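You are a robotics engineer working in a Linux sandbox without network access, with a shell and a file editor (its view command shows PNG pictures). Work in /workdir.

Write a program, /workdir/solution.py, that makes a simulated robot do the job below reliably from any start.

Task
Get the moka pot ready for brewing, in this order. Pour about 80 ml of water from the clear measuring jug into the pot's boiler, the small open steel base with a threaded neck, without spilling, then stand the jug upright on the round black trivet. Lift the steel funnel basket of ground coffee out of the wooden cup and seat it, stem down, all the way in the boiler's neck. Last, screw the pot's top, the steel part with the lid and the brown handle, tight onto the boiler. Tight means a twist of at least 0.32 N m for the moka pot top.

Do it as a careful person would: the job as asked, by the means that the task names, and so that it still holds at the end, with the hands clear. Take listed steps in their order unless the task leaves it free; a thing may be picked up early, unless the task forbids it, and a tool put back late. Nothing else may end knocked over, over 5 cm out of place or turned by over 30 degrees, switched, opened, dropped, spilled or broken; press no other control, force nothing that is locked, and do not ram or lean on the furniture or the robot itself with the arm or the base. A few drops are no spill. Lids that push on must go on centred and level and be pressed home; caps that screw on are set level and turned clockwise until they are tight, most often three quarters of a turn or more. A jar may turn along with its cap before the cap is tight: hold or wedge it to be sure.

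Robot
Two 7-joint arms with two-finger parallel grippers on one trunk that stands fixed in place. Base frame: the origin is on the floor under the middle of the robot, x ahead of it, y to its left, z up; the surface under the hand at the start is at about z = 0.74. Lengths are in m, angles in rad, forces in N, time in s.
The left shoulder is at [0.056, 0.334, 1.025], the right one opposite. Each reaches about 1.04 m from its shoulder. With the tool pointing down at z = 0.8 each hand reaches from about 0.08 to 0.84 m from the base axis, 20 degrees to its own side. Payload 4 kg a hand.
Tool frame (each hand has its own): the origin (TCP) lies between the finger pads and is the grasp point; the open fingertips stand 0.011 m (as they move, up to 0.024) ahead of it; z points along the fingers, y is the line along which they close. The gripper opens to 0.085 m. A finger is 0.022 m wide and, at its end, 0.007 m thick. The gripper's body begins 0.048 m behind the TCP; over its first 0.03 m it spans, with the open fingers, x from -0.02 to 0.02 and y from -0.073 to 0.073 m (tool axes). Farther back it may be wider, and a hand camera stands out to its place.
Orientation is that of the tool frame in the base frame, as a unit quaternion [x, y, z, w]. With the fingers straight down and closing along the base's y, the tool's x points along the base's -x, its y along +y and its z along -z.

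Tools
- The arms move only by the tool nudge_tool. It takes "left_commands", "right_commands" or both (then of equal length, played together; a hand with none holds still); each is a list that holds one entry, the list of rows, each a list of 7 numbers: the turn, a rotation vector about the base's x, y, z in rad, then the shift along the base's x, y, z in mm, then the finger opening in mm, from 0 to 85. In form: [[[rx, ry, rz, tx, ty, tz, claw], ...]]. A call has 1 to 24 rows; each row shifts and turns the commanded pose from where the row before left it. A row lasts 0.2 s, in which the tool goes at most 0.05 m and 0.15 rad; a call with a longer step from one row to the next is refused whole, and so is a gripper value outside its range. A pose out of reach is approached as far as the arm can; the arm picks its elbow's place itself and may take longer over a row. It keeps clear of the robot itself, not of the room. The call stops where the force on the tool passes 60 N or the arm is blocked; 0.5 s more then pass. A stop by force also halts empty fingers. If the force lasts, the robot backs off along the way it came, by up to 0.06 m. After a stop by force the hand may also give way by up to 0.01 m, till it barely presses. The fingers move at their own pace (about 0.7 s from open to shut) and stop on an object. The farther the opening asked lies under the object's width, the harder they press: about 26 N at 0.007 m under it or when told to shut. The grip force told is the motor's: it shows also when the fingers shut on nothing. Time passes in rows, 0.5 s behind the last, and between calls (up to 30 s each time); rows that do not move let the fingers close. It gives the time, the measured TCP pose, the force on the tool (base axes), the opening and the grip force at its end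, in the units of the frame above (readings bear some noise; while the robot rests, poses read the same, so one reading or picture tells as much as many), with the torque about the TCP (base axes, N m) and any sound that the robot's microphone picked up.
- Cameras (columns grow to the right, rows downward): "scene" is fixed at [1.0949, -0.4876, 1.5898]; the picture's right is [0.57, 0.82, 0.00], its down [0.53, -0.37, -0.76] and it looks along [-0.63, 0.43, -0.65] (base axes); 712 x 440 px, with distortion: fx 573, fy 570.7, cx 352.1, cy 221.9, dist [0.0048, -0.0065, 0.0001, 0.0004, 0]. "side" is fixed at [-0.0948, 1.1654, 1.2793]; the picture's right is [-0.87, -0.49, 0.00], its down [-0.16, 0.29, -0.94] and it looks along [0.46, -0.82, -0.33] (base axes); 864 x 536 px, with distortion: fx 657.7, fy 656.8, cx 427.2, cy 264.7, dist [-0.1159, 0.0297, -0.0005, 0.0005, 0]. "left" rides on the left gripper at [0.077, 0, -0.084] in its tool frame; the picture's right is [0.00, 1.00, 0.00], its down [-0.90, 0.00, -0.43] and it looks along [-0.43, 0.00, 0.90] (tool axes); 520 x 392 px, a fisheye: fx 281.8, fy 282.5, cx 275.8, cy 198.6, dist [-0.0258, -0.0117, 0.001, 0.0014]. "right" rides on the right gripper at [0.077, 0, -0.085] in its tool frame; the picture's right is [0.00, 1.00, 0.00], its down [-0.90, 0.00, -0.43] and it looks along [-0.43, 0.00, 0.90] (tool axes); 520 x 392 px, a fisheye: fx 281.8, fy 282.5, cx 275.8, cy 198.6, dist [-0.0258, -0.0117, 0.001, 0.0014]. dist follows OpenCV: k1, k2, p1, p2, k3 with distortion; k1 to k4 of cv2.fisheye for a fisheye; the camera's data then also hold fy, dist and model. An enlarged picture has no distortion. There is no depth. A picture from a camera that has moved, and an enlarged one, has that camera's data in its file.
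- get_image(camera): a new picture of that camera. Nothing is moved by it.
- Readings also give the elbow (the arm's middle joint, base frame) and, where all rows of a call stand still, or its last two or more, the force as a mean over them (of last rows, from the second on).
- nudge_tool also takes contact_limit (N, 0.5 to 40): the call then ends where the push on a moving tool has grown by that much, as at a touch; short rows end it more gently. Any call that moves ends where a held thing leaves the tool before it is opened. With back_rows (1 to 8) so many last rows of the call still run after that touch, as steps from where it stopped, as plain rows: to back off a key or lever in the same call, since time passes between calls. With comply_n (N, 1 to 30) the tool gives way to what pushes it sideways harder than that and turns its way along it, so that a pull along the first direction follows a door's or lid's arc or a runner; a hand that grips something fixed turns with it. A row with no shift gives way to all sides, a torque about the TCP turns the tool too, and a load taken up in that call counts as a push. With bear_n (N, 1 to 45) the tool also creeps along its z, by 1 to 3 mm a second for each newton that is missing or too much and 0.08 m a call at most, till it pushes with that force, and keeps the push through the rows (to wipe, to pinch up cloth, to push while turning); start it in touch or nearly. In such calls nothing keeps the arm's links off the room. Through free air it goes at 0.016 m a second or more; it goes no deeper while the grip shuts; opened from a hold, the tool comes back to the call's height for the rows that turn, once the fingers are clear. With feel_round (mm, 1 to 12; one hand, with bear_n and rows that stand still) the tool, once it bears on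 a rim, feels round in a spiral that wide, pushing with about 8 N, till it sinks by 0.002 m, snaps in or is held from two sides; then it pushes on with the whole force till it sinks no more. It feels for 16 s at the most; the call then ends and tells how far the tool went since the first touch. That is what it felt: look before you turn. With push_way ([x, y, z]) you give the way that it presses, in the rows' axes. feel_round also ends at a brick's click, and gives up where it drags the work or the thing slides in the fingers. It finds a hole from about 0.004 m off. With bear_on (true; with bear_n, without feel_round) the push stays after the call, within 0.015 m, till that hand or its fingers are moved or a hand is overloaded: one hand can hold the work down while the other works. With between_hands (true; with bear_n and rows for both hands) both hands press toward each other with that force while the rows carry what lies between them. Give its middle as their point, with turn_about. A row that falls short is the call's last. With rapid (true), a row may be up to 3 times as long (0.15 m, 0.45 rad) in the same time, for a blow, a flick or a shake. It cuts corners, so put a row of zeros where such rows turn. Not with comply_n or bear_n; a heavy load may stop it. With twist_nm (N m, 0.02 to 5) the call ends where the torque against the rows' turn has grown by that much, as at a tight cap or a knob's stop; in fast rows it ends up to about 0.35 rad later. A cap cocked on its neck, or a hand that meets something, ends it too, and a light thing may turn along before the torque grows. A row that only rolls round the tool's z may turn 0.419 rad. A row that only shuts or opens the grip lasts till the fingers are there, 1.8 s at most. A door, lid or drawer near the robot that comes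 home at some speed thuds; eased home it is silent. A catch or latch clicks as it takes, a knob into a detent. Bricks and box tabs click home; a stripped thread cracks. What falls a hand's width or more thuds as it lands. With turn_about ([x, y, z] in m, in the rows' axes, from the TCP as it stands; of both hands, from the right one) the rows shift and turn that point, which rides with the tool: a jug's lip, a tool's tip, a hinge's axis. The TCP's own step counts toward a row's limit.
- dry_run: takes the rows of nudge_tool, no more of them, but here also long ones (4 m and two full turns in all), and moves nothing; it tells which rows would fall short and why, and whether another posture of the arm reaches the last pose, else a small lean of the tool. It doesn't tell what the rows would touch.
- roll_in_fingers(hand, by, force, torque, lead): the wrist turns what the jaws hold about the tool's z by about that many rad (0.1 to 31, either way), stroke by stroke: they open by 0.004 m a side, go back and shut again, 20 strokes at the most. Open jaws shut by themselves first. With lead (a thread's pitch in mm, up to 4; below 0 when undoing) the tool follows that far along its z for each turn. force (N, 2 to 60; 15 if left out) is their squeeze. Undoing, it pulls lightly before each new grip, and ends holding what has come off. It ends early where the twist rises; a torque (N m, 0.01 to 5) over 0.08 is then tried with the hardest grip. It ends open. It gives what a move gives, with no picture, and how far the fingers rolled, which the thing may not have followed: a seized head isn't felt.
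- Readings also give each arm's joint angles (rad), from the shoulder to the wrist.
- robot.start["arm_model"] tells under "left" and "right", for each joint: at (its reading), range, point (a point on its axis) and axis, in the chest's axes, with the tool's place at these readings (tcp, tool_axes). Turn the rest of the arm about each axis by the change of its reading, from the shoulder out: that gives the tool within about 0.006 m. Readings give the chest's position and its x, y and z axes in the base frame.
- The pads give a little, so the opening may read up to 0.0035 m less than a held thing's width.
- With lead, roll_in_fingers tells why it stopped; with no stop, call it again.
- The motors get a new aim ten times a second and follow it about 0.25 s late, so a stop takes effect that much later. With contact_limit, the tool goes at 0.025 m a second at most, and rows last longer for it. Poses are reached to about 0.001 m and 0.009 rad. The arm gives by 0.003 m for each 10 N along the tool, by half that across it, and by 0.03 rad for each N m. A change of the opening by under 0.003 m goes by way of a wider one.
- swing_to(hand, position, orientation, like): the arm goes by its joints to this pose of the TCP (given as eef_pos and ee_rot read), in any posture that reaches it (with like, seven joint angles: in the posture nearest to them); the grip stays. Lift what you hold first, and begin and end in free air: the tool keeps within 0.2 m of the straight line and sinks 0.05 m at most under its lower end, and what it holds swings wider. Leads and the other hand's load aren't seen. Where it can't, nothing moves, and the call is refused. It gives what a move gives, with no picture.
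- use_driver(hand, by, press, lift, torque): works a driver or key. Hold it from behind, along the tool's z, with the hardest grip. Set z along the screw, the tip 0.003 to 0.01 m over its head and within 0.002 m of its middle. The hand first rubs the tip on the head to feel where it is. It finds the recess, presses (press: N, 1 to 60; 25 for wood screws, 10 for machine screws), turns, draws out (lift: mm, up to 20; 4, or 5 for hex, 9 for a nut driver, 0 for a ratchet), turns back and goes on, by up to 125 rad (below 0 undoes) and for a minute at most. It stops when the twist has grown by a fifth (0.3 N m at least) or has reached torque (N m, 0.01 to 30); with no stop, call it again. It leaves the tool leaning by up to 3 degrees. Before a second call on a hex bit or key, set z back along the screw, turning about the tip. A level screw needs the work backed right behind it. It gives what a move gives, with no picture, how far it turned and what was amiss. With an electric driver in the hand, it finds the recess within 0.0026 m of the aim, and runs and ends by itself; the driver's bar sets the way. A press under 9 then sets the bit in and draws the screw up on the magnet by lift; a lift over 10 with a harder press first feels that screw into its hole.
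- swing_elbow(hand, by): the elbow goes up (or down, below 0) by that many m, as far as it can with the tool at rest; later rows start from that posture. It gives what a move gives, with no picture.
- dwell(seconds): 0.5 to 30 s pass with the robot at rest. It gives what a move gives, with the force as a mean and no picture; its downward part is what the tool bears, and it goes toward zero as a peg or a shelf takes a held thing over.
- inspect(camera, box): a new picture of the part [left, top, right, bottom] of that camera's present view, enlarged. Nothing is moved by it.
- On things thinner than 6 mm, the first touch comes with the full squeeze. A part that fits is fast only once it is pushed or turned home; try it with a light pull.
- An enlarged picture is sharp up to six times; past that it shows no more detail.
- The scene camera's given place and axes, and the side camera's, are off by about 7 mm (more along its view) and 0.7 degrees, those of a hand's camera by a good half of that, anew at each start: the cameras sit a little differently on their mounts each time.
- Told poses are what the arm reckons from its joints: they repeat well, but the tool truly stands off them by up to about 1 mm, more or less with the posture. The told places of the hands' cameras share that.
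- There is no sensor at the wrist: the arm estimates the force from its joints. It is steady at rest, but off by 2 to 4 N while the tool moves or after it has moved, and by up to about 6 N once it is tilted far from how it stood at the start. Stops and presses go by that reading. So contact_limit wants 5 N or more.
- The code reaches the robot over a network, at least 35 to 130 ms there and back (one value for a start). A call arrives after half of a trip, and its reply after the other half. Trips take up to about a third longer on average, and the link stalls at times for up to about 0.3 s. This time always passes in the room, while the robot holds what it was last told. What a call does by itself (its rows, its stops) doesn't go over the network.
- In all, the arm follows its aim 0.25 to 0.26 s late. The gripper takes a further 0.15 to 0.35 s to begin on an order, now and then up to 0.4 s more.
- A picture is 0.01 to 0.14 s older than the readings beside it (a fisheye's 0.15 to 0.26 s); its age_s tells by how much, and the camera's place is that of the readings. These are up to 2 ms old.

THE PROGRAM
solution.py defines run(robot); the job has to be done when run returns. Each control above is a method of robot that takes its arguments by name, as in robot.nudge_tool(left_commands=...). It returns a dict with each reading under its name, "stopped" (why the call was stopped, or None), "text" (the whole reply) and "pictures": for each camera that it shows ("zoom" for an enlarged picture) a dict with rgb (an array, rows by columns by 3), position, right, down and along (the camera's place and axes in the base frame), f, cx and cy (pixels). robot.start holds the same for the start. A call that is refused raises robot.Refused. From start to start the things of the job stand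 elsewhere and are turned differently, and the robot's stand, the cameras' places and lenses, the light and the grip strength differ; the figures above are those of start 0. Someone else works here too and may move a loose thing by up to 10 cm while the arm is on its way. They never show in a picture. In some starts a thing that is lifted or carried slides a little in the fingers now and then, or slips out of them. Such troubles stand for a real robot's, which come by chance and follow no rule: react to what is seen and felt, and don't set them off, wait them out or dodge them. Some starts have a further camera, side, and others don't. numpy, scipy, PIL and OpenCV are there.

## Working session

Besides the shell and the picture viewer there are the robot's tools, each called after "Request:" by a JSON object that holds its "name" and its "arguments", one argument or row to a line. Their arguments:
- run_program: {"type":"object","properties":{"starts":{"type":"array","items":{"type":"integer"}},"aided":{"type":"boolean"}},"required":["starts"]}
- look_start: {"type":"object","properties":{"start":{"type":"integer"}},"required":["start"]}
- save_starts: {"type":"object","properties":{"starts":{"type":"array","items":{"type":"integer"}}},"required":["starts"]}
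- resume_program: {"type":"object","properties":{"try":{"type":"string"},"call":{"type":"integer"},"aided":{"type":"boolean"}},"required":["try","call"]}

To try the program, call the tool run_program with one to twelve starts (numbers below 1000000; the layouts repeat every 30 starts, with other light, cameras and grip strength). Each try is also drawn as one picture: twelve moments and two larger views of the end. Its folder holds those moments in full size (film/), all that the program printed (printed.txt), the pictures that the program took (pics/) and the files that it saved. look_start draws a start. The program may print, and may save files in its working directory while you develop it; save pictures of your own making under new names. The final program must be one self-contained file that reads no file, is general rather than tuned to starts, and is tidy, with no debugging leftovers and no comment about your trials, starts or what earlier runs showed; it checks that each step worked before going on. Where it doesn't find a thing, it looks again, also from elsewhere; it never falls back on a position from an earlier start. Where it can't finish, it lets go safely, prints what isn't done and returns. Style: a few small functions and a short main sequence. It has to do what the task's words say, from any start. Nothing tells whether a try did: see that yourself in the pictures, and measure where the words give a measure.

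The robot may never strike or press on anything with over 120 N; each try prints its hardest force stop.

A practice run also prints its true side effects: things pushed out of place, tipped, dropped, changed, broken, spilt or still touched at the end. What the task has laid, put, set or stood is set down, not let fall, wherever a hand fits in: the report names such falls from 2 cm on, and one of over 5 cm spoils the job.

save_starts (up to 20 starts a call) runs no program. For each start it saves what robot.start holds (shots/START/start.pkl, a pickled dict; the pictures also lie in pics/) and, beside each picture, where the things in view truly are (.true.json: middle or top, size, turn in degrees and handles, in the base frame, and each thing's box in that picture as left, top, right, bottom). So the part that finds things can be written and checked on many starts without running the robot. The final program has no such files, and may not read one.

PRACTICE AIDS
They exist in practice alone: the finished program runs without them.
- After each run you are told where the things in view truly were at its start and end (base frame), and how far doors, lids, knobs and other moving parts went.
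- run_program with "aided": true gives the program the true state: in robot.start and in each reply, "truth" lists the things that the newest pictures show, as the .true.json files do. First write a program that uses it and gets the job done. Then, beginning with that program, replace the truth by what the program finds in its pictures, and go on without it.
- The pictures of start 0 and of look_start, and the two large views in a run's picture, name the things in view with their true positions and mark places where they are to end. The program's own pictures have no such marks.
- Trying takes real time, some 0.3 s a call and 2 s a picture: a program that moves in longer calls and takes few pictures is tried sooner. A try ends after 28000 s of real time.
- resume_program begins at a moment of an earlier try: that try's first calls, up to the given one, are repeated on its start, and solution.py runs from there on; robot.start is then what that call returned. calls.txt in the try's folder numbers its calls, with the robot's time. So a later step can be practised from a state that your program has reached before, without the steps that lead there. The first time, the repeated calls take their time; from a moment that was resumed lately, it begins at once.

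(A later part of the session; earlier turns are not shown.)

```bash
cd /workdir; cat src/c_arm.py src/d_find.py
```

```text
# ---------------------------------------------------------------- arms

UPPER_ARM, FOREARM, HAND = 0.421, 0.314, 0.31
INWARD, WRIST_RANGES, WRIST_SPAN = 1.65, (3.05, 2.04, 3.05), (0.26, 0.725)
CRUISE, SWING_FLOOR = 1.02, 0.975
PINCH_WIDTHS = {"jug": 0.0216, "funnel": 2 * FLANGE_RADII[1], "top": 2 * LID_RADIUS}
HAND_BALLS = np.array([                      # x, y, z, radius in the tool frame
    [0, -0.04, 0.005, 0.015], [0, 0.04, 0.005, 0.015], [0, -0.045, -0.04, 0.025], [0, 0.045, -0.04, 0.025],
    [-0.01, 0, -0.1, 0.05], [0.08, 0, -0.1, 0.025], [0, 0, -0.2, 0.05], [0, 0, -0.31, 0.06]])
TRUNK = [[0, 0, 2, 0.06], [0.06, 0.33, 1.2, 0.08], [0.06, -0.33, 1.2, 0.08]]      # x, y, top, radius


class Arm:
    def __init__(self, robot, side):
        self.robot, self.side = robot, side
        self.sign = 1 if side == "right" else -1
        self.shoulder = np.array([0.056, -0.334 * self.sign, 1.025])
        self.opening, self.mount, self.failed = 85.0, Pose(), []
        self.wrist_flipped = False                   # whether slanting poses are to be taken with the wrist bent back
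        self.holding, self.held = None, Pose()       # the name of what it holds, and that thing's pose in the tool
        self.read(robot.start)
        self.lens = View(robot.start["pictures"][side], self.pose)

    def read(self, reply):
        def get(name):
            return np.array(reply[f"{self.side}_{name}"], float)
        self.pose = Pose(get("eef_pos"), Rotation.from_quat(get("ee_rot")).as_matrix())
        self.force, self.torque, self.elbow = get("wrist_force"), get("ft_torque"), get("elbow")
        self.width, self.roll = float(get("grip_width")), self.sign * get("joint angles")[6]

    def call(self, tool, **arguments):
        reply = getattr(self.robot, tool)(**arguments)
        if self.side + "_eef_pos" in reply:
            self.read(reply)
        return reply

    def commands(self, rows):
        return {self.side + "_commands": [[[*map(float, row), self.opening] for row in rows]]}

    def send(self, rows, **limits):
        """Play rows of turn and shift; returns why they were stopped, or None."""
        for first in range(0, len(rows), 24):
            stopped = self.call("nudge_tool", **self.commands(rows[first:first + 24]), **limits)["stopped"]
            if stopped:
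                return stopped

    def move(self, *poses, step=0.04, turn=0.13, **limits):
        """Go through the poses and settle; returns why the move was stopped, or None."""
        return self.send(rows_through([self.pose, *poses], step, turn) + [np.zeros(6)], **limits)

    def go(self, *poses, **pace):
        """A move that has to arrive."""
        stopped = self.move(*poses, **pace)
        if not stopped and apart(self.pose, poses[-1]) > 0.003:
            stopped = self.move(poses[-1], **pace)
        if stopped or apart(self.pose, poses[-1]) > 0.01:
            self.give_up(poses[-1], stopped or "out of reach")

    def give_up(self, goal, why):
        self.failed.append(goal)
        raise Setback(f"the {self.side} hand does not get where it should ({why})")

    def has_failed(self, goal):
        return any(apart(goal, other) < 0.06 for other in self.failed)

    def fly(self, goal, floor=CRUISE, **pace):
        """Rise to the floor height as far as the reach allows, cross over, and come down to the goal."""
        def raised(pose):
            higher = [pose + UP * lift for lift in np.arange(floor - pose.p[2], 0, -0.01)]
            return next((high for high in higher if self.strain(high) < max(0.95, self.strain(pose))), pose)
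        start, end = raised(self.pose), raised(goal)
        if not self.holding and min(start.p[2], end.p[2]) > SWING_FLOOR and self.swing(start, end):
            return self.go(goal, **pace) if apart(self.pose, goal) > 0.003 else None
        (lean0, twist0), (lean1, twist1) = lean_and_twist(start), lean_and_twist(end)
        upright = max(norm(lean0), norm(lean1)) < deg(35)
        about = upright * (self.plane(end) + self.roll_at(end) - self.plane(start) - self.roll)
        turn = about + wrap(twist1 - twist0 - about)
        between = [Pose(start.p + (end.p - start.p) * u, spin(lean0 + (lean1 - lean0) * u) @ pointing(twist0 + turn * u))
                   for u in np.linspace(0, 1, 7)]
        trial = self.commands(rows_through([self.pose, *between, goal], 1, 1))
        if not self.has_failed(goal) and "fall short" in self.call("dry_run", **trial)["text"]:
            self.give_up(goal, "the way is out of reach")
        self.go(*between, goal, **pace)
        sunk = self.shoulder[2] + UPPER_ARM * math.cos(self.posture(goal)[1]) - self.elbow[2]
        if sunk > 0.02:
            self.call("swing_elbow", hand=self.side, by=float(sunk))

    def swing(self, start, end):
        """Cross by the joints, which leaves the elbow up; says whether the robot would."""
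        if apart(self.pose, start) > 0.003:
            self.move(start)
        like = self.posture(end) * np.resize([self.sign, 1], 7)
        try:
            self.call("swing_to", hand=self.side, position=end.p.tolist(), like=like.tolist(),
                      orientation=Rotation.from_matrix(end.R).as_quat().tolist())
        except self.robot.Refused:
            return False
        return True

    def rest(self):
        """Go out of the way, to where the camera overlooks this side of the table."""
        self.fly(Pose([0.36, -0.6 * self.sign, 1.18], pointing(deg(20) * self.sign, deg(22))), floor=1.15)

    def grip(self, millimetres):
        self.opening = float(millimetres)
        self.send([np.zeros(6)])

    def shut_on(self, name, pose):
        self.grip(0)
        self.holding, self.held = name, self.pose.inverse() @ pose
        self.held.p[1] = 0
        self.check_grip()

    def check_grip(self):
        if abs(self.width - PINCH_WIDTHS[self.holding]) > 0.006:
            name, self.holding = self.holding, None
            raise Setback(f"the {name} is not in the fingers")

    def let_go(self, opening, *retreat):
        self.grip(opening)
        self.holding = None
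        self.move(*retreat, step=0.015)

    def load(self):
        """The pose of the held thing."""
        return self.pose @ self.held

    def placing(self, pose):
        """The tool pose that gives the held thing this pose."""
        return pose @ self.held.inverse()

    def look(self, target=None, size=None):
        """The hand camera's whole view, or an enlarged one of a ball round the target."""
        if target is None:
            return View(self.call("get_image", camera=self.side)["pictures"][self.side], self.pose, self.mount)
        own, corner = self.pose.inverse() @ target, np.array(self.lens.layers.shape[1::-1]) - 1
        half = np.clip(self.lens.picture["f"] * size / norm(own - EYE), 20, corner.min() / 2)
        middle = np.clip(self.lens.pixels(self.lens.tool @ own), half, corner - half)
        reply = self.call("inspect", camera=self.side, box=[int(edge) for edge in (*middle - half, *middle + half)])
        return View(reply["pictures"]["zoom"], self.pose, self.mount)

    def plane(self, pose):
        return bearing(wrist(pose) - self.shoulder)

    def posture(self, pose):
        """The joint angles, counted as the right arm's are, that give a tool pose with the elbow up."""
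        span = wrist(pose) - self.shoulder
        elbow = math.acos(np.clip((span @ span - UPPER_ARM ** 2 - FOREARM ** 2) / (2 * UPPER_ARM * FOREARM), -1, 1))
        shoulder = (math.acos(span[2] / norm(span))
                    - math.atan2(FOREARM * math.sin(elbow), UPPER_ARM + FOREARM * math.cos(elbow)))
        hand = tipped(bearing(span), shoulder + elbow).T @ pose.R
        rough = wrap(lean_and_twist(pose)[1] - bearing(span))
        if self.wrist_flipped and pose.R[2, 2] > -0.8:
            side, rough = -1, 0
        else:
            side = math.copysign(1, math.cos(bearing(hand[2]) - rough))
        return np.array([bearing(span), shoulder, 0, elbow, -bearing(side * hand[:, 2]),
                         side * math.acos(np.clip(hand[2, 2], -1, 1)), rough + wrap(bearing(side * hand[2]) - rough)])

    def roll_at(self, pose):
        return self.posture(pose)[6]

    def strain(self, pose):
        """How near a tool pose comes to the arm's limits, with the elbow up: 1 is at them."""
        joints, span = self.posture(pose), norm(wrist(pose) - self.shoulder)
        return max(self.sign * joints[0] / INWARD, *np.abs(joints[4:]) / WRIST_RANGES,
                   abs(2 * span - sum(WRIST_SPAN)) / np.ptp(WRIST_SPAN))

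    def burden(self, poses, pillars=()):
        """A cost of tool poses for nearing the arm's limits or bringing the hand near the pillars."""
        strain = max(map(self.strain, poses))
        return (0.2 * strain + (max(0, strain - 0.75) / 0.2) ** 2 + 1.5 * any(map(self.has_failed, poses))
                + crowding(poses, HAND_BALLS, [*pillars, *TRUNK]))


def wrist(pose):
    return pose.p - HAND * pose.R[:, 2]


def apart(one, other):
    """The distance of two poses, a radian counting as 0.2 m."""
    return max(norm(one.p - other.p), 0.2 * Rotation.from_matrix(one.R.T @ other.R).magnitude())


def rows_through(poses, step, turn):
    rows = []
    for last, pose in zip(poses, poses[1:]):
        shift, rotation = pose.p - last.p, Rotation.from_matrix(pose.R @ last.R.T).as_rotvec()
        count = max(1, math.ceil(max(norm(shift) / step, norm(rotation) / turn)))
        rows += [np.r_[rotation, shift * 1000] / count] * count
    return rows


def lean_and_twist(pose):
    axis = np.cross(-UP, pose.R[:, 2])
    lean = axis / (norm(axis) + 1e-12) * math.atan2(norm(axis), -pose.R[2, 2])
    return lean, bearing(spin(-lean) @ pose.R[:, 0])


def crowding(poses, balls, pillars):
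    """A cost for balls (x, y, z, radius), carried by the poses, that come near pillars (x, y, top, radius)."""
    if not len(pillars):
        return 0.0
    pillars = np.array(pillars)
    offsets = np.array([pose @ balls[:, :3] for pose in poses])[:, :, None] - pillars[:, :3]
    beside = np.maximum(norm(offsets[..., :2], axis=-1) - pillars[:, 3], 0)
    gap = (np.hypot(beside, np.maximum(offsets[..., 2], 0)) - balls[:, 3:]).min()
    return (max(0, 0.03 - gap) / 0.015) ** 2


def viewpoint(target, distance, R, sight=GAZE):
    """The tool pose with axes R from which the camera has the target along the given line of sight."""
    return Pose.putting(EYE + distance * np.asarray(sight), target, R)


# ---------------------------------------------------------------- finding things

def settle_jug(view, pose):
    pose, _ = fit([view], match_rim, pose, [0, 0, 0, 0, 0, math.pi], lever=0.07)
    return fit([view], match_rim, pose, [0.002, 0.002, 0.002, 0, 0, 0.05], 0.001, 0.07)


def settle_top(view, pose):
    return fit([view], match_top_handle, pose, [0, 0, 0, 0, 0, math.pi])[0], rate(
        [view], match_top, pose, np.zeros((1, 6)), 0.001)[0]


def settle_funnel(view, pose):
    return fit([view], match_funnel, pose, [0.002, 0.002, 0.002, 0.25, 0.25, 0], 0.001, 0.02)


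# match, height of the thing's origin, radius of a picture of it, least score in a wide and in a near view, finer fit
Kind = namedtuple("Kind", "match height size hint enough settle", defaults=[None])
KINDS = {
    "jug": Kind(match_jug, TABLE, 0.1, 0.22, 0.36, settle_jug),
    "boiler": Kind(match_boiler, TABLE + BOILER_HEIGHT, 0.05, 0.3, 0.45),
    "trivet": Kind(match_trivet, TABLE + TRIVET_HEIGHT, 0.1, 0.42, 0.5),
    "funnel": Kind(match_funnel, TABLE + 0.087, 0.055, 0.18, 0.5, settle_funnel),
    "top": Kind(match_top, TABLE + LID_HEIGHT, 0.085, 0.39, 0.55, settle_top),
    "jar": Kind(match_jar, TABLE + 0.131, 0.07, 0.6, 0.55),
}
PILLARS = {                                  # x, y, top, radius in each thing's frame
    "jug": [[0, 0, JUG_HEIGHT, 0.061], [0.05, 0, JUG_HEIGHT, 0.023], [-0.085, 0, 0.14, 0.017]],
    "boiler": [[0, 0, 0, 0.04]], "funnel": [[0, 0, 0.008, 0.048]], "jar": [[0, 0, 0, 0.05]],
    "top": [[0, 0, 0.032, 0.045], [0.06, 0, 0, 0.02]], "trivet": [[0, 0, 0, TRIVET_RADIUS]],
}
STATIONS = [                                 # hand, camera's x and y, the fingers' lean
    ("right", 0.33, -0.28, 22), ("left", 0.33, 0.26, 22), ("left", 0.62, 0.16, 32), ("right", 0.52, -0.2, 25),
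    ("right", 0.3, -0.48, 15), ("left", 0.32, 0.46, 15), ("left", 0.4, 0.06, 15), ("right", 0.68, -0.05, 32)]


class Bench:
    """The two arms, and where the things were last seen."""

    def __init__(self, robot):
        self.robot, self.left, self.right = robot, Arm(robot, "left"), Arm(robot, "right")
        self.places, self.kinds, self.lost = {}, dict(KINDS), {"jug", "boiler", "trivet", "funnel", "top"}
        self.doubted = np.zeros(3)                       # the place that a last look did not bear out
        self.screwer, self.turned = None, 0.0            # the hand that screws the top on, and how far it has

    def pillars(self, *but):
        return [[*self.places[name] @ part[:3], part[3]] for name, parts in PILLARS.items()
                if name in self.places and name not in but for part in parts]

    def confirm(self, arm, name, place):
        """Fit the thing in an enlarged picture of the place; says whether it is there."""
        kind = self.kinds[name]
        view = arm.look(place + UP * JUG_HEIGHT * (name == "jug"), kind.size)
        pose, score = fit([view], kind.match, Pose(place), [0.02, 0.02, 0, 0, 0, 0])
        if kind.settle:
            pose, score = kind.settle(view, pose)
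        if score >= kind.enough and abs(pose.p[2] - place[2]) < 0.015:
            self.places[name] = pose
            self.lost.discard(name)
            return True
        return False

    def scan(self, arm, view, name, middle, reach):
        """Try the likeliest spots of a wide view, within the reach (x, y) of the middle."""
        kind = self.kinds[name]
        offsets = lattice(np.r_[np.array(reach) / 0.004, np.zeros(4)].round(), [0.004] * 6)
        base = Pose(at_height(middle, kind.height))
        scores = rate([view], kind.match, base, offsets, 0.003)
        for _ in range(3):
            best = offsets[scores.argmax()]
            if scores.max() > kind.hint and self.confirm(arm, name, base @ best[:3]):
                return True
            scores[norm(offsets - best, axis=1) < 0.04] = -1
        return False

    def survey(self):
        """Look over the table with the free hands, from one station after another, till nothing is missing."""
        for side, x, y, lean in STATIONS:
            arm = getattr(self, side)
            if self.lost and not arm.holding:
                arm.fly(Pose.putting(EYE, [x, y, 1.3], pointing(0, deg(lean))), floor=1.15)
                view = arm.look()
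                for name in sorted(self.lost):
                    self.scan(arm, view, name, [x + 0.13, y], [0.24, 0.4])
        for arm in (self.left, self.right):
            if not arm.holding:
                arm.rest()
        if self.lost:
            raise Setback("could not find the " + " or the ".join(sorted(self.lost)))

    def refind(self, arm, name):
        """Find a thing where it was or near there, if need be from other spots; returns how far it has moved."""
        before, start = self.places[name], arm.pose
        last = at_height(before.p, self.kinds[name].height)
        if not (self.confirm(arm, name, last) or self.scan(arm, arm.look(), name, last, [0.14, 0.14])):
            high = start + 0.1 * UP
            for spot in sorted((high + 0.08 * heading(way * math.pi / 2) for way in range(4)), key=arm.strain)[:3]:
                arm.move(high, spot, step=0.02)
                found = self.scan(arm, arm.look(), name, last, [0.14, 0.14])
                if found:
                    break
            arm.move(high, step=0.02)
            if not found:
                self.lost.add(name)
                raise Setback(f"lost sight of the {name}")
        return norm(self.places[name].p - before.p)

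    def close_in(self, arm, name, plan, **pace):
        """Fly to the lookout that the plan gives for the thing's place, till the thing is seen to have stayed."""
        for _ in range(4):
            lookout = plan(self.places[name])
            arm.fly(lookout, **pace)
            if self.refind(arm, name) < 0.02:
                return self.places[name]
        raise Setback(f"the {name} keeps moving")

    def make_sure(self, arm, name, match=None):
        """A last look, past whatever is in the way by now, that the thing is still where it was."""
        kind, place = self.kinds[name], self.places[name]
        view = arm.look(place.p + UP * JUG_HEIGHT * (name == "jug"), kind.size)
        seen, score = fit([view], match or kind.match, place, [0.012, 0.012, 0, 0, 0, 0])
        if (score < 0.25 or norm(seen.p - place.p) > 0.008) and norm(self.doubted - place.p) > 0.005:
            self.doubted = place.p
            raise Setback(f"the {name} seems to have been moved")

    def note(self, name, pose, looks_like=None):
        """Keep where a thing has been put, and what it looks like there."""
        self.places[name] = pose
        self.kinds[name] = (looks_like or self.kinds[name])._replace(height=pose.p[2])

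    def true_up_camera(self, arm):
        """Find how the hand's camera really sits by looking at the boiler from all round."""
        views, necks = [], []
        for twist, distance, aside in ((-100, 0.27, 20), (-60, 0.42, 0), (0, 0.27, -20), (60, 0.42, -20),
                                       (100, 0.27, 20), (40, 0.3, 0)):
            neck = self.places["boiler"].p
            sight = spin([deg(aside), 0, 0]) @ spin([0, deg(8), 0]) @ GAZE
            facing = pointing(bearing(neck - arm.shoulder) + deg(twist), deg(20))
            leans = [deg(lean) * heading(deg(way)) for lean in (0, 12, 24) for way in range(0, 360, 45)]
            arm.fly(min((viewpoint(neck, distance, spin(lean) @ facing, sight) for lean in leans),
                        key=lambda pose: arm.burden([pose], self.pillars())), floor=0.98)
            view = arm.look(neck, 0.05)
            pose, score = fit([view], match_neck, Pose(neck), [0.016, 0.016, 0.004, 0, 0, 0])
            if score > 0.4:
                views, necks = views + [view], necks + [pose.p]
            elif self.refind(arm, "boiler") > 0.02:
                raise Setback("the boiler has moved")
        mount, miss = true_mount(views, necks) if len(views) > 4 else (None, math.inf)
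        if miss > 0.002:
            raise Setback(f"the {arm.side} camera's views of the boiler do not agree")
        arm.mount = mount
        self.refind(arm, "boiler")
        arm.rest()
```

```bash
cd /workdir; cat src/e_jug.py
```

```text
# ---------------------------------------------------------------- the jug

LIP, TOE = np.array([0.0725, 0, JUG_HEIGHT]), np.array([0.0525, 0, 0])
FROM_BEHIND = Pose([-0.096, 0, 0.108], pointing(0, deg(75)))        # the tool in the jug's frame
FROM_ABOVE = [Pose([-0.089, 0, 0.125], pointing(0, deg(-15))), Pose([-0.089, 0, 0.125], pointing(math.pi, deg(15)))]
JUG_BALLS = np.array([[0, 0, 0.05, 0.058], [0, 0, 0.11, 0.061], [0.055, 0, 0.135, 0.02],
                      [-0.088, 0, 0.05, 0.014], [-0.088, 0, 0.125, 0.014]])
CARRY_TILT = deg(30)    # tipped forward, the jug's weight twists the pinch on its handle less
JUG_PACE = dict(floor=1.065, step=0.022, turn=0.07)
WANTED_ML, ML_PER_RADIAN, BOILER_FLOOR = 80.0, 1100.0, 0.006


def rocked(jug, tilt):
    """The upright jug, tipped forward over the front of its foot."""
    return Pose.putting(TOE, jug @ TOE, jug.R @ tipped(0, tilt))


def pick_burden(bench, jug):
    """The cost of taking the jug from behind, or of leaving it, where it stands so."""
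    hand = [jug @ (FROM_BEHIND + [-0.06, 0, 0]), jug @ FROM_BEHIND, rocked(jug, CARRY_TILT) @ FROM_BEHIND]
    pillars, backward = bench.pillars("jug", "trivet"), max(0, -jug.R[:, 0] @ heading(deg(70)))
    return (bench.right.burden(hand, pillars) + crowding([jug, rocked(jug, CARRY_TILT)], JUG_BALLS, pillars)
            + 5 * backward)


def plan_turn(bench, jug):
    """The tool poses that slide the jug round by its handle till it can be taken from behind."""
    arm, pillars, facing, plans = bench.right, bench.pillars("jug"), bearing(jug.R[:, 0]), []
    goals = [(azimuth, shift) for azimuth in np.radians(np.arange(20, 130, 10))
             for shift in [np.zeros(3)] + [0.05 * heading(way) for way in np.arange(8) * math.pi / 4]]
    costs = [pick_burden(bench, Pose(jug.p + shift, tipped(azimuth))) + 6 * norm(shift) for azimuth, shift in goals]
    for index in np.argsort(costs)[:12]:
        azimuth, shift = goals[index]
        short = wrap(azimuth - facing)
        for angle in (short, short - math.copysign(math.tau, short)):
            jugs = [Pose(jug.p + shift * min(1, 2 * u), tipped(facing + angle * u)) for u in np.linspace(0, 1, 17)]
            for hold in FROM_ABOVE:
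                hand = [pose @ hold for pose in jugs]
                jump = np.abs(np.diff([arm.roll_at(pose) for pose in hand])).max()
                plans.append((costs[index] + arm.burden(hand, pillars) + 0.1 * abs(angle) + 100 * (jump > 1)
                              + crowding(jugs[2:], JUG_BALLS, pillars), hand))
    return min(plans, key=lambda plan: plan[0])[1]


def turn_jug(bench):
    arm = bench.right

    def lookout(jug):
        twist = lean_and_twist(plan_turn(bench, jug)[0])[1]
        return min((viewpoint(jug @ (JUG_HEIGHT * UP), 0.27, pointing(twist, deg(lean))) for lean in (5, 15, 25)),
                   key=arm.strain)
    jug = bench.close_in(arm, "jug", lookout)
    hand = plan_turn(bench, jug)
    arm.fly(hand[0] + UP * 0.06, floor=0.97)
    bench.make_sure(arm, "jug", match_rim)
    arm.go(hand[0], step=0.005, contact_limit=12)
    arm.shut_on("jug", jug)
    arm.move(*hand, step=0.012, turn=0.1)
    bench.places["jug"] = Pose(at_height(arm.load().p, jug.p[2]), tipped(bearing(arm.load().R[:, 0])))
    arm.let_go(50, arm.pose + UP * 0.07)


def see_held_jug(arm, watcher=None):
    """Check how the jug lies in the fingers; a second camera in front of it makes that exact."""
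    arm.check_grip()
    jug, pinch = arm.load(), arm.held.inverse().p
    views = [arm.look(jug @ (JUG_HEIGHT * UP), 0.09)]
    seen, score = fit(views, match_rim_from_behind, jug, [0.008, 0.002, 0.012, 0, 0.3, 0], 0.002, 0.15, pinch)
    if watcher:
        views.append(watcher.look(jug @ (JUG_HEIGHT * UP), 0.09))
        seen, score = fit(views, match_rim_from_behind, seen, [0.004, 0.002, 0.004, 0, 0.03, 0.04], 0.002, 0.15, pinch)
    if score < 0.2:
        raise Setback("cannot make out the jug in the hand")
    if max(norm(seen @ LIP - jug @ LIP), apart(seen, jug) / 2) > (0.002 if watcher else 0.007):
        arm.held = arm.pose.inverse() @ seen


def take_jug(bench):
    arm = bench.right
    arm.opening = 50.0
    if pick_burden(bench, bench.places["jug"]) > 0.7:
        turn_jug(bench)
    jug = bench.close_in(arm, "jug", lambda jug: jug @ Pose([-0.1, 0, 0.24], pointing(0, deg(55))))
    if pick_burden(bench, jug) > 2:
        raise Setback("the jug's handle is out of reach")
    arm.go(jug @ (FROM_BEHIND + [-0.05, 0, 0.08]), jug @ (FROM_BEHIND + [-0.04, 0, 0]), step=0.025)
    bench.make_sure(arm, "jug", match_rim_from_behind)
    arm.go(jug @ FROM_BEHIND, step=0.005, contact_limit=12)
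    arm.shut_on("jug", arm.pose @ FROM_BEHIND.inverse())
    arm.go(*[arm.placing(rocked(jug, CARRY_TILT * u) + UP * 0.015 * u) for u in np.linspace(0, 1, 7)],
           step=0.01, turn=0.05)
    see_held_jug(arm)


def pouring(neck, azimuth, tilt):
    """The jug with its lip low over the boiler's mouth and its foot clear of the table."""
    R = tipped(azimuth, tilt)
    height = max(neck[2] + 0.012, TABLE + 0.02 + (R @ (LIP - TOE))[2])
    return Pose.putting(LIP, at_height(neck - 0.007 * heading(azimuth), height), R)


def plan_pour(bench):
    """Which way the spout is to face, and from where the left hand is to watch the boiler fill."""
    neck, pillars = bench.places["boiler"].p, bench.pillars("jug", "boiler")

    def pour_cost(azimuth):
        jugs = [pouring(neck, azimuth, deg(tilt)) for tilt in (30, 50, 70)]
        return (bench.right.burden([jug @ FROM_BEHIND for jug in jugs], pillars) + crowding(jugs, JUG_BALLS, pillars)
                + (azimuth - deg(90)) ** 2)
    azimuth = min(np.radians(np.arange(40, 150, 5)), key=pour_cost)
    watches = [(turn, viewpoint(neck, distance, pointing(azimuth + math.pi + turn, deg(38) + DROOP)))
               for turn in np.radians(np.arange(-70, 71, 10)) for distance in (0.3, 0.38)]
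    return azimuth, min(watches, key=lambda watch: bench.left.burden([watch[1]], pillars) + 0.3 * watch[0] ** 2)[1]


def bring_jug(bench):
    """Carry the jug up to the boiler, the left hand watching; returns the way that the spout faces."""
    left, right = bench.left, bench.right
    for _ in range(4):
        azimuth, watch = plan_pour(bench)
        left.fly(watch)
        near = pouring(bench.places["boiler"].p, azimuth, CARRY_TILT) + (0.03 * UP - 0.05 * heading(azimuth))
        right.fly(right.placing(near), **JUG_PACE)
        see_held_jug(right)
        if bench.refind(left, "boiler") < 0.015:
            return azimuth
        left.rest()
    raise Setback("the boiler keeps moving")


def millilitres(arm, neck):
    """The water in the boiler, as the arm's camera sees it."""
    view = arm.look(neck, 0.045)
    seen, score = fit([view], match_neck, Pose(neck), [0.004, 0.004, 0, 0, 0, 0], 0.001)
    if score < 0.3 or norm(seen.p - neck) > 0.005:
        raise Setback("the boiler has moved")
    return max(0.0, water_level(view, seen.p) - BOILER_FLOOR) * math.pi * WATER_RADIUS ** 2 * 1e6


def trickle(bench, azimuth, water):
    """Tip the jug a little further whenever the flow ebbs, and back once the boiler nears the wanted level."""
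    left, right, neck = bench.left, bench.right, bench.places["boiler"].p

    def tip(*tilts, step=0.012, turn=0.05):
        return right.move(*[right.placing(pouring(neck, azimuth, tilt)) for tilt in tilts], step=step, turn=turn)
    tilt, rise = deg(50), 0.0
    tip(*np.linspace(CARRY_TILT, tilt, 4))
    try:
        while water + np.clip(rise, 0, 8) < WANTED_ML - 4:
            if rise < 3:
                see_held_jug(right, left)
                tilt += np.clip(0.8 * (WANTED_ML - water) / ML_PER_RADIAN, deg(0.5), deg(1.5))
                if tilt > deg(72) or tip(tilt, step=0.005, turn=0.02):
                    raise Setback("the pour does not go as it should")
            if water:
                right.call("dwell", seconds=0.5)
            before, water = water, millilitres(left, neck)
            rise = water - before
    finally:
        tip(*np.linspace(tilt - deg(6), CARRY_TILT, 5))


def pour_water(bench):
    if not bench.right.holding:
        take_jug(bench)
    azimuth, neck = bring_jug(bench), bench.places["boiler"].p
    water = millilitres(bench.left, neck)
    if water < WANTED_ML - 8:
        trickle(bench, azimuth, water)
        water = millilitres(bench.left, neck)
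    if water < WANTED_ML - 8:
        raise Setback("the boiler holds too little water")
    print(f"The boiler holds about {water:.0f} ml of water" + (", which is too much." if water > WANTED_ML + 15 else "."))


def waiting(jug):
    """Where the carried jug waits, short of its place and out of the other camera's way."""
    return rocked(jug, CARRY_TILT) + (0.12 * UP - 0.1 * jug.R[:, 0])


def hovering(jug):
    return rocked(jug, CARRY_TILT) + 0.03 * UP


def plan_stand(bench):
    """How the jug is to stand on the trivet: within the arm's reach, and clear of the work at the boiler."""
    trivet, neck = bench.places["trivet"].p, bench.places["boiler"].p
    jugs = [Pose(trivet + shift * heading(bearing(trivet - neck)), tipped(azimuth))
            for azimuth in np.radians(np.arange(-20, 160, 5)) for shift in (0, 0.012)]
    return min(jugs, key=lambda jug: pick_burden(bench, jug) + bench.right.burden([waiting(jug) @ FROM_BEHIND])
               + 20 * norm(jug.p - trivet) + crowding([jug], JUG_BALLS, [[*neck[:2], 1.0, 0.08]]))


def set_jug_down(bench, jug):
    """Set the front of the foot down first, rock the jug upright, and leave it backward."""
    arm = bench.right
    see_held_jug(arm)
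    arm.move(*[arm.placing(rocked(jug, CARRY_TILT * u) + UP * 0.004 * u) for u in np.linspace(1, 0, 7)],
             step=0.005, turn=0.04, contact_limit=20)
    if apart(arm.load(), jug) > 0.02:
        raise Setback("something is in the jug's way")
    bench.note("jug", jug)
    back = arm.pose + -0.05 * jug.R[:, 0]
    arm.let_go(50, back, back + UP * 0.08)


def stand_jug(bench):
    left, right = bench.left, bench.right
    left.rest()
    if not right.holding:
        take_jug(bench)
    for _ in range(4):
        right.fly(right.placing(waiting(plan_stand(bench))), **JUG_PACE)
        see_held_jug(right)
        if bench.refind(left, "trivet") < 0.02:
            break
    else:
        raise Setback("the trivet keeps moving")
    jug = plan_stand(bench)
    right.fly(right.placing(hovering(jug)), **JUG_PACE)
    bench.make_sure(left, "trivet")
    set_jug_down(bench, jug)
    right.go(jug @ Pose([-0.11, 0, 0.24], pointing(0, deg(58))))
    if bench.refind(right, "jug") > 0.025:
        raise Setback("the jug does not stand in the middle of the trivet")
```

```bash
cd /workdir; cat src/f_pot.py; cat src/x_dev.py
```

```text
# ---------------------------------------------------------------- the funnel

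FLANGE_IN_TOOL = np.array([-0.005, 0, 0.0155])
FUNNEL_BALLS = np.array([[0, 0, -0.01, 0.03], [0, 0, -0.05, 0.008]])


def funnel_grasp(bench, funnel):
    """A slanting pinch on the flange's edge, with both fingertips above the cup and the wrist well bent."""
    arm, pillars = bench.right, bench.pillars("funnel")

    def cost(grasp):
        straight = max(0, deg(30) - wrap(bearing(grasp.R[:, 2]) - arm.plane(grasp)))
        return arm.burden([grasp, grasp + UP * 0.07], pillars) + (grasp.R[2, 1] / 0.1) ** 2 + 6 * straight
    return min((Pose.putting(FLANGE_IN_TOOL, funnel.p, funnel.R @ pointing(azimuth, deg(lean)))
                for azimuth in np.radians(np.arange(0, 150, 4)) for lean in (45, 57, 69)), key=cost)


def see_held_funnel(arm):
    arm.check_grip()
    view = arm.look(arm.load().p, 0.045)
    seen, score = settle_funnel(view, fit([view], match_funnel, arm.load(), [0.008, 0.008, 0.008, 0, 0, 0])[0])
    if score < 0.45:
        raise Setback("cannot make out the funnel in the hand")
    arm.held = arm.pose.inverse() @ seen


def take_funnel(bench):
    arm = bench.right
    arm.opening, arm.wrist_flipped = 66.0, True

    def lookout(funnel):
        grasp = funnel_grasp(bench, funnel)
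        return grasp + (0.07 * UP - 0.04 * grasp.R[:, 2])
    funnel = bench.close_in(arm, "funnel", lookout)
    bench.scan(arm, arm.look(), "jar", funnel.p, [0.14, 0.14])
    grasp = funnel_grasp(bench, funnel)
    arm.fly(grasp + UP * 0.02, floor=0.9, step=0.02)
    bench.make_sure(arm, "funnel")
    arm.go(grasp, step=0.004, contact_limit=12)
    arm.shut_on("funnel", funnel)
    out = arm.pose + funnel.R[:, 2] * 0.02
    arm.go(out, out + UP * 0.05, step=0.01)
    see_held_funnel(arm)


def levelled(arm, place, azimuth):
    """The tool pose, fingers toward the azimuth, that has the held funnel upright at the place."""
    return arm.placing(Pose(place, tipped(azimuth - bearing(arm.held.R[0] + arm.held.R[2]))))


def plan_funnel(bench, neck):
    """Which way the fingers are to point at the boiler, and from where the camera sees it past the funnel."""
    arm, pillars = bench.right, bench.pillars("boiler", "funnel")

    def lookout(azimuth):
        return levelled(arm, neck.p + 0.075 * UP - 0.13 * heading(azimuth), azimuth)

    def cost(azimuth):
        hand = [lookout(azimuth), levelled(arm, neck.p, azimuth)]
        return arm.burden(hand, pillars) + crowding([hand[0] @ arm.held], FUNNEL_BALLS, pillars) + 0.03 * azimuth
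    azimuth = min(np.radians(np.arange(30, 180, 10)), key=cost)
    return azimuth, lookout(azimuth)


def seat_funnel(bench):
    arm = bench.right
    if not arm.holding:
        take_funnel(bench)
    neck = bench.close_in(arm, "boiler", lambda neck: plan_funnel(bench, neck)[1], step=0.025, turn=0.08)
    azimuth = plan_funnel(bench, neck)[0]

    def over(lift):
        return levelled(arm, neck.p + UP * lift, azimuth)
    see_held_funnel(arm)
    arm.go(over(0.075), step=0.015)
    arm.go(over(0.04), step=0.005, contact_limit=10)
    see_held_funnel(arm)
    touched = arm.move(over(0.035), over(-0.004), step=0.002, contact_limit=10)
    arm.check_grip()
    print("flange above neck", touched, arm.load().p - neck.p)
    if not touched or arm.load().p[2] > neck.p[2] + 0.012:
        arm.move(over(0.075), step=0.01)
        raise Setback("the funnel does not go into the boiler's neck")
    arm.move(arm.pose + UP * 0.001)
    arm.let_go(66, arm.pose + UP * 0.07)
    bench.note("funnel", neck + UP * 0.002)
    bench.refind(arm, "funnel")
    funnel = bench.places["funnel"]
    print("seated", funnel.p - neck.p, funnel.R[:, 2])
    if norm(funnel.p - neck.p) > 0.008 or funnel.R[2, 2] < math.cos(deg(6)):
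        raise Setback("the funnel does not sit in the boiler's neck")
    bench.note("boiler", Pose(at_height(bench.places.pop("funnel").p, neck.p[2] + 0.001)),
               KINDS["funnel"]._replace(settle=None))


# ---------------------------------------------------------------- the top

PINCH_DEPTH, SCREWED_HEIGHT = 0.01, 0.079       # the pinch under the lid; the lid over the boiler's neck
STROKE, LEAST_TURN = 2.6, 3.6                   # the last joint's way to either side; the thread binds after more
PRESS, LAST_PRESS, TIGHT = 45.0, 54.0, 0.36     # N, N, N m
CLOCKWISE = np.array([0, 0, -0.1, 0, 0, 0])
TOP_BALLS = np.array([[0, 0, -0.045, 0.08]])


def over_lid(arm, place, roll):
    """The tool upright at the pinch on a lid at the place, with the last joint at the roll."""
    pinch = Pose(place - PINCH_DEPTH * UP, pointing(0))
    return Pose(pinch.p, pointing(arm.plane(pinch) + roll))


def pinch_top(bench, arm):
    """Pinch the top across its lid, clear of the handle and the spout, with room to turn it clockwise."""
    arm.opening = 85.0

    def grasp(top):
        grasps = [Pose(top.p - PINCH_DEPTH * UP, top.R @ pointing(azimuth + deg(skew)))
                  for azimuth in (0, math.pi) for skew in (0, -20, 20)]
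        return min(grasps, key=lambda pose: abs(arm.roll_at(pose) - 1.8) + 1.5 * abs(pose.R[:, 0] @ top.R[:, 1]))

    def lookout(top):
        R, across = grasp(top).R, heading(arm.plane(grasp(top)) - math.pi / 2)
        return min((Pose(top.p + UP * 0.12, spin(deg(lean) * across) @ R) for lean in (0, 15)), key=arm.strain)
    top = bench.close_in(arm, "top", lookout)
    arm.fly(grasp(top) + UP * 0.045, floor=0.9, step=0.02)
    bench.make_sure(arm, "top")
    arm.go(grasp(top), step=0.004, contact_limit=12)
    arm.shut_on("top", top)


def see_held_top(arm):
    arm.check_grip()
    lid = arm.pose @ Pose(arm.held.p, pointing(0))
    seen, score = fit([arm.look(lid.p, 0.06)], match_held_top, lid, [0.008, 0.002, 0.014, 0, 0, 0], 0.0015)
    if score < 0.35:
        raise Setback("cannot make out the top in the hand")
    if norm(seen.p - lid.p) > 0.0025:
        arm.held.p = arm.pose.inverse() @ seen.p


def take_top(bench, arm):
    pinch_top(bench, arm)
    arm.go(arm.pose + UP * 0.015, step=0.005)
    see_held_top(arm)


def set_top_down(bench, arm):
    """Stand the top on a free spot of the table that both hands reach."""
    def cost(place):
        return (sum(hand.strain(over_lid(hand, place, 0)) for hand in (bench.left, bench.right))
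                + crowding([Pose(place)], TOP_BALLS, bench.pillars("top")))
    place = min((np.array([x, y, TABLE + LID_HEIGHT]) for x in np.arange(0.32, 0.47, 0.035)
                 for y in np.arange(-0.25, 0.26, 0.05)), key=cost)
    upright = Pose(place, over_lid(arm, place, 0).R @ arm.held.R)
    arm.fly(arm.placing(upright + UP * 0.025), step=0.025)
    arm.move(arm.placing(upright + UP * -0.015), step=0.003, contact_limit=10)
    arm.move(arm.pose + UP * 0.002)
    bench.note("top", upright)
    arm.let_go(85, arm.pose + UP * 0.08)


def top_lookout(bench, arm, neck):
    """From where the camera sees the boiler past the held top."""
    pillars, lid = bench.pillars("top", "boiler"), neck.p + UP * (LID_HEIGHT + 0.03)

    def cost(pose):
        return (arm.burden([pose], pillars) + crowding([pose @ arm.held], TOP_BALLS, pillars)
                + 0.1 * abs(STROKE - arm.roll_at(pose)))
    return min((over_lid(arm, lid, roll) @ Pose(shift) for roll in np.linspace(-1, STROKE, 10)
                for shift in ([-0.08, -0.07, 0], [-0.08, 0.07, 0], [-0.14, 0, 0])), key=cost)


def set_top_on(bench, arm):
    """Lower the top over the boiler's neck and press it onto the thread; says whether it went on."""
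    neck = bench.close_in(arm, "boiler", lambda neck: top_lookout(bench, arm, neck), step=0.025, turn=0.12)

    def over(lift):
        lid = neck.p + UP * (LID_HEIGHT + lift)
        return arm.placing(Pose(lid, over_lid(arm, lid, STROKE).R @ arm.held.R))
    see_held_top(arm)
    arm.fly(over(0.015), floor=0, step=0.015, turn=0.12)
    see_held_top(arm)
    touched = arm.move(over(0.012), over(-0.016), step=0.002, contact_limit=10)
    print("touch", arm.load().p - neck.p)
    for search in ({}, {"feel_round": 4}) if touched else ():
        arm.send([np.zeros(6)] * 3, bear_n=10, **search)
        see_held_top(arm)
        print("seat", arm.load().p - neck.p)
        if abs(arm.load().p[2] - neck.p[2] - SCREWED_HEIGHT - 0.003) < 0.005:
            return True
    arm.move(over(0.03), step=0.01)
    return False


def put_top_on(bench):
    """Set the top on the boiler with the hand that can turn it there, the other one passing it if need be."""
    arm, other = bench.right, bench.left
    if arm.strain(over_lid(arm, bench.places["boiler"].p + UP * LID_HEIGHT, 0)) > 0.88:
        arm, other = other, arm
    if not (arm.holding or other.holding) and arm.strain(over_lid(arm, bench.places["top"].p, 0)) > 0.88:
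        take_top(bench, other)
    if other.holding:
        set_top_down(bench, other)
    other.rest()
    if not arm.holding:
        take_top(bench, arm)
    if not set_top_on(bench, arm):
        set_top_down(bench, arm)
        raise Setback("the top does not go onto the boiler's neck")
    bench.screwer, bench.turned = arm, 0.0


def stroke(bench, arm):
    """Turn the top clockwise as far as the wrist goes, pressing so that the table holds the boiler; True if it binds."""
    twists = []
    while arm.roll > 0.2 - STROKE:
        start = arm.pose
        arm.send([CLOCKWISE] * 4, bear_n=PRESS if bench.turned > 1.2 else 15)
        bench.turned += wrap(bearing(start.R[:, 0]) - bearing(arm.pose.R[:, 0]))
        twists.append(arm.torque[2])
        print("twist", round(bench.turned, 1), arm.pose.p, arm.force, arm.torque[2], arm.roll)
        arm.check_grip()
        if len(twists) > 3 and np.mean(twists[-3:]) > TIGHT:
            return True
    return False


def screw_top(bench):
    if not bench.screwer:
        put_top_on(bench)
    arm, height = bench.screwer, bench.places["boiler"].p[2] + SCREWED_HEIGHT
    for _ in range(4):
        if not arm.holding:
            pinch_top(bench, arm)
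        bound = stroke(bench, arm)
        if bound and bench.turned < LEAST_TURN:
            arm.send([-CLOCKWISE] * int(10 * bench.turned), bear_n=10)
            arm.go(arm.pose + UP * 0.05, step=0.005)
            bench.screwer = None
            raise Setback("the top has gone on askew")
        if bound:
            arm.send([[0, 0, 0, 0, 0, -np.clip((LAST_PRESS - arm.force[2]) * 0.3, 0, 3.5)], *[CLOCKWISE] * 3])
            print("last", arm.force, arm.torque[2])
        bench.note("top", Pose(at_height(arm.pose.p, height), tipped(bearing(arm.load().R[:, 0]))))
        arm.let_go(85, arm.pose + UP * 0.06)
        if bound:
            return
    raise Setback("the top does not come tight")


# ---------------------------------------------------------------- the job

def clear_hands(bench):
    """Open the hands that hold nothing and lift them off whatever they were at."""
    for arm in (bench.left, bench.right):
        if arm.holding and abs(arm.width - PINCH_WIDTHS[arm.holding]) > 0.006:
            arm.holding = None
        if not arm.holding:
            arm.let_go(85, Pose(at_height(arm.pose.p, max(arm.pose.p[2], 0.95)), arm.pose.R))


def put_back(bench, arm):
    """Stand what the hand holds where it came from, or the top on a free spot."""
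    if arm.holding == "jug":
        arm.fly(arm.placing(hovering(bench.places["jug"])), **JUG_PACE)
        set_jug_down(bench, bench.places["jug"])
    elif arm.holding == "funnel":
        home = arm.placing(bench.places["funnel"])
        arm.fly(home + UP * 0.07, step=0.025)
        arm.move(home, step=0.003, contact_limit=10)
        arm.let_go(66, arm.pose + UP * 0.07)
    elif arm.holding == "top":
        set_top_down(bench, arm)


def attempt(bench, step, tries=5):
    """Do a step, looking for what is missing and beginning anew after a setback; says whether it is done."""
    for _ in range(tries):
        try:
            if bench.lost:
                bench.survey()
            step(bench)
            return True
        except (Setback, bench.robot.Refused) as setback:
            print("Setback:", setback)
            clear_hands(bench)
    return False


def leave(bench):
    for arm in (bench.left, bench.right):
        attempt(bench, lambda bench: (put_back(bench, arm), arm.rest()), 2)


STEPS = [
    ("checking the left camera", lambda bench: bench.true_up_camera(bench.left)),
    ("checking the right camera", lambda bench: bench.true_up_camera(bench.right)),
    ("pouring the water", pour_water),
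    ("standing the jug on the trivet", stand_jug),
    ("seating the funnel", seat_funnel),
    ("screwing the top on", screw_top),
]


def run(robot):
    bench, steps = Bench(robot), list(STEPS)
    while steps and attempt(bench, steps[0][1]):
        steps.pop(0)
    bench.lost.clear()
    leave(bench)
    print("Not done: " + ", ".join(name for name, _ in steps) if steps else "The moka pot is ready.")


# ---------------------------------------------------------------- dev helpers
import pickle, sys, builtins, traceback, time
np.set_printoptions(precision=4, suppress=True, linewidth=200)
LAST, DATA, LOG = {}, [], open('log.txt', 'w')
T0 = time.time()
def say(*a): builtins.print(f"[{LAST.get('n')}]", *a, file=LOG, flush=True)
def print(*a):
    say('PRINT', *a, *([LAST.get('score')] if a[0] == 'Setback:' else []))
    if str(a[0]).startswith(('Setback', 'Not done', 'The ')): builtins.print(*a)
def mm(v): return np.round(np.asarray(v) * 1000, 1)
def true_jug():
    t = LAST['measuring jug']; c = np.array(t['centre']); az = deg(t['yaw'] + 180)
    return Pose.putting([-0.0145, 0, 0.0725], c, tipped(az, deg(t['tilt'])))
def true_place(name):
    try:
        if name == 'jug': return true_jug().p
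        if name == 'boiler': return at_height(LAST['moka boiler neck']['top'], 0.803)
        if name == 'trivet': return at_height(LAST['trivet']['centre'], 0.754)
        if name == 'top': t = LAST['moka pot top']; return np.array(t['centre']) + 0.019 * heading(deg(t['yaw'])) + UP * 0.045
        if name == 'funnel': return np.array(LAST['coffee funnel basket']['centre']) + [0.005, 0.003, 0.027]
        if name == 'jar': return at_height(LAST['jar lid']['centre'], 0.871)
    except KeyError: return np.full(3, np.nan)
TRUE_NAMES = {'jug': ('measuring jug',), 'funnel': ('coffee funnel basket',), 'top': ('moka pot top',)}
_call = Arm.call
def _logged(self, tool, **a):
    t0 = time.time()
    o = _call(self, tool, **a); LAST['n'] = LAST.get('n', 0) + 1
    LAST['clock'] = o.get('clock', LAST.get('clock'))
    spent = LAST.setdefault('spent', {}); spent[tool] = np.add(spent.get(tool, 0), [1, time.time() - t0])
    b = LAST['bench']
    if self.side + '_joint angles' in o: LAST['joints' + self.side] = np.array(o[self.side + '_joint angles'])
    for arm in (b.left, b.right):
        for n in TRUE_NAMES.get(arm.holding, ()): LAST.setdefault('touched', set()).add(n)
    for t in o.get('truth', []):
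        if 'centre' in t or t['name'] == 'moka boiler neck':
            old = LAST.get(t['name'])
            if old and t['name'] != 'moka pot lid' and 'centre' in t and norm(np.subtract(old['centre'], t['centre'])) > 0.006 and t['name'] not in LAST.get('touched', ()): say('MOVED', t['name'], old['centre'], old.get('yaw'), t['centre'], t.get('yaw'), t.get('tilt'))
            LAST[t['name']] = t; LAST.get('touched', set()).discard(t['name'])
    if o.get('stopped'): say('  ! STOPPED', self.side, tool, o['stopped'][:110])
    extra = [l for l in o['text'].split('\n') if not l.startswith(('left', 'right', 'chest', 'clock', 'stops so', 'stopped'))]
    if extra and extra != ['every row is in reach'] and tool not in ('inspect', 'get_image', 'swing_elbow'): say('  >', str(extra)[:200])
    if tool in ('inspect', 'get_image'):
        st = [f.name for f in traceback.extract_stack()[:-2] if f.name not in ('_w', '_logged', '<listcomp>')][-3:]
        pic = dict(list(o['pictures'].values())[0]); pic['rgb'] = cv2.imencode('.png', pic['rgb'])[1]
        DATA.append(dict(n=LAST['n'], tag=st, side=self.side, tool=(self.pose.p, self.pose.R), mount=(self.mount.p, self.mount.R), held=(self.held.p.copy(), self.held.R), picture=pic, truth={k: v for k, v in LAST.items() if isinstance(v, dict) and 'name' in v}))
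    return o
Arm.call = _logged
def spy(owner, name, after, before=None):
    f = owner[name] if isinstance(owner, dict) else getattr(owner, name)
    def _w(*a, **k):
        if before: before(*a)
        r = f(*a, **k)
        try: after(r, *a)
        except Exception as e: say('spy failed', name, repr(e))
        return r
    owner.__setitem__(name, _w) if isinstance(owner, dict) else setattr(owner, name, _w)
G = globals()
spy(G, 'fit', lambda r, *a: (LAST.__setitem__('score', (LAST.get('score', [])[-2:] + [round(float(r[1]), 2)])), LAST.__setitem__('fit', r[0])))
spy(Bench, '__init__', lambda r, b, *a: LAST.__setitem__('bench', b))
spy(Bench, 'confirm', lambda r, b, arm, name, place: say('confirm', arm.side[0], name, r, LAST.pop('score', None), 'err', mm((b.places[name].p if r else place) - true_place(name)), round(math.degrees(bearing(b.places[name].R[:, 0]))) if r else '', np.round((b.places[name].p if r else place)[:2], 3)))
spy(Bench, 'make_sure', lambda r, b, arm, name, *a: say('sure', name, LAST.pop('score')[-1], mm(LAST['fit'].p - b.places[name].p)))
spy(G, 'true_mount', lambda r, *a: say('mount', mm(r[0].p), Rotation.from_matrix(r[0].R).as_rotvec(degrees=True).round(2), mm(r[1])))
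def _keep(arm, *a): LAST['held'] = (arm.held.p.copy(), arm.held.R.copy())
def _same(arm): return 'same' if np.allclose(arm.held.p, LAST['held'][0]) else 'NEW'
def _jug(r, arm, *a):
    j = LAST['fit']; r = (arm.pose.inverse() @ j).inverse(); d = r @ FROM_BEHIND.inverse()
    say('jug in hand', _same(arm), len(a), LAST.pop('score', [0])[-1], 'sag', round(-Rotation.from_matrix(d.R).as_rotvec(degrees=True)[1], 1), mm(r.p - FROM_BEHIND.p), 'tilt', round(math.degrees(math.acos(j.R[2, 2])), 1), *(('true', LAST['measuring jug']['tilt'], 'lip err', mm(j @ LIP - true_jug() @ LIP), 'used', mm(arm.load() @ LIP - true_jug() @ LIP)) if 'measuring jug' in LAST else ()))
spy(G, 'see_held_jug', _jug, _keep)
spy(G, 'millilitres', lambda r, *a: say('  ml', round(r, 1), LAST.pop('score', [0])[-1], 't', LAST['clock']))
def _funnel(r, arm):
    f = arm.load(); r = arm.held; t = LAST.get('coffee funnel basket')
    say('funnel in hand', LAST.pop('score', [0])[-1], mm(r.p), r.R[:, 2].round(3), 'tilt', round(math.degrees(math.acos(f.R[2, 2])), 1), *(('true', t['tilt'], 'err', mm(f @ [0, 0, -0.029] - t['centre'])) if t else ()))
spy(G, 'see_held_funnel', _funnel)
def _top(r, arm):
    t = LAST.get('moka pot top')
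    say('top in hand', _same(arm), LAST.pop('score', [0])[-1], mm(arm.pose.inverse() @ LAST['fit'].p), 'w', arm.width, *(('true tilt', t['tilt'], 'err', mm(arm.load().p - true_place('top'))) if t else ()))
spy(G, 'see_held_top', _top, _keep)
spy(Arm, 'fly', lambda r, arm, goal, *a: say('fly', arm.side[0], goal.p.round(3), 'strain', round(arm.strain(goal), 2), arm.posture(goal).round(1), (LAST['joints' + arm.side] * np.resize([arm.sign, 1], 7)).round(1), 't', LAST['clock']))
spy(Arm, 'swing', lambda r, arm, *a: r or say('SWING REFUSED'))
spy(G, 'attempt', lambda r, *a: say('==== step', r, 'clock', LAST.get('clock'), 'wall', round(time.time() - T0)))
_run = run
def run(robot):
    try: _run(robot)
    except Exception:
        say(traceback.format_exc()); builtins.print('CRASH', traceback.format_exc()[-300:])
    finally:
        say('spent', LAST.get('spent'), 'cpu', time.process_time())
        pickle.dump(DATA, open('data.pkl', 'wb'))
```

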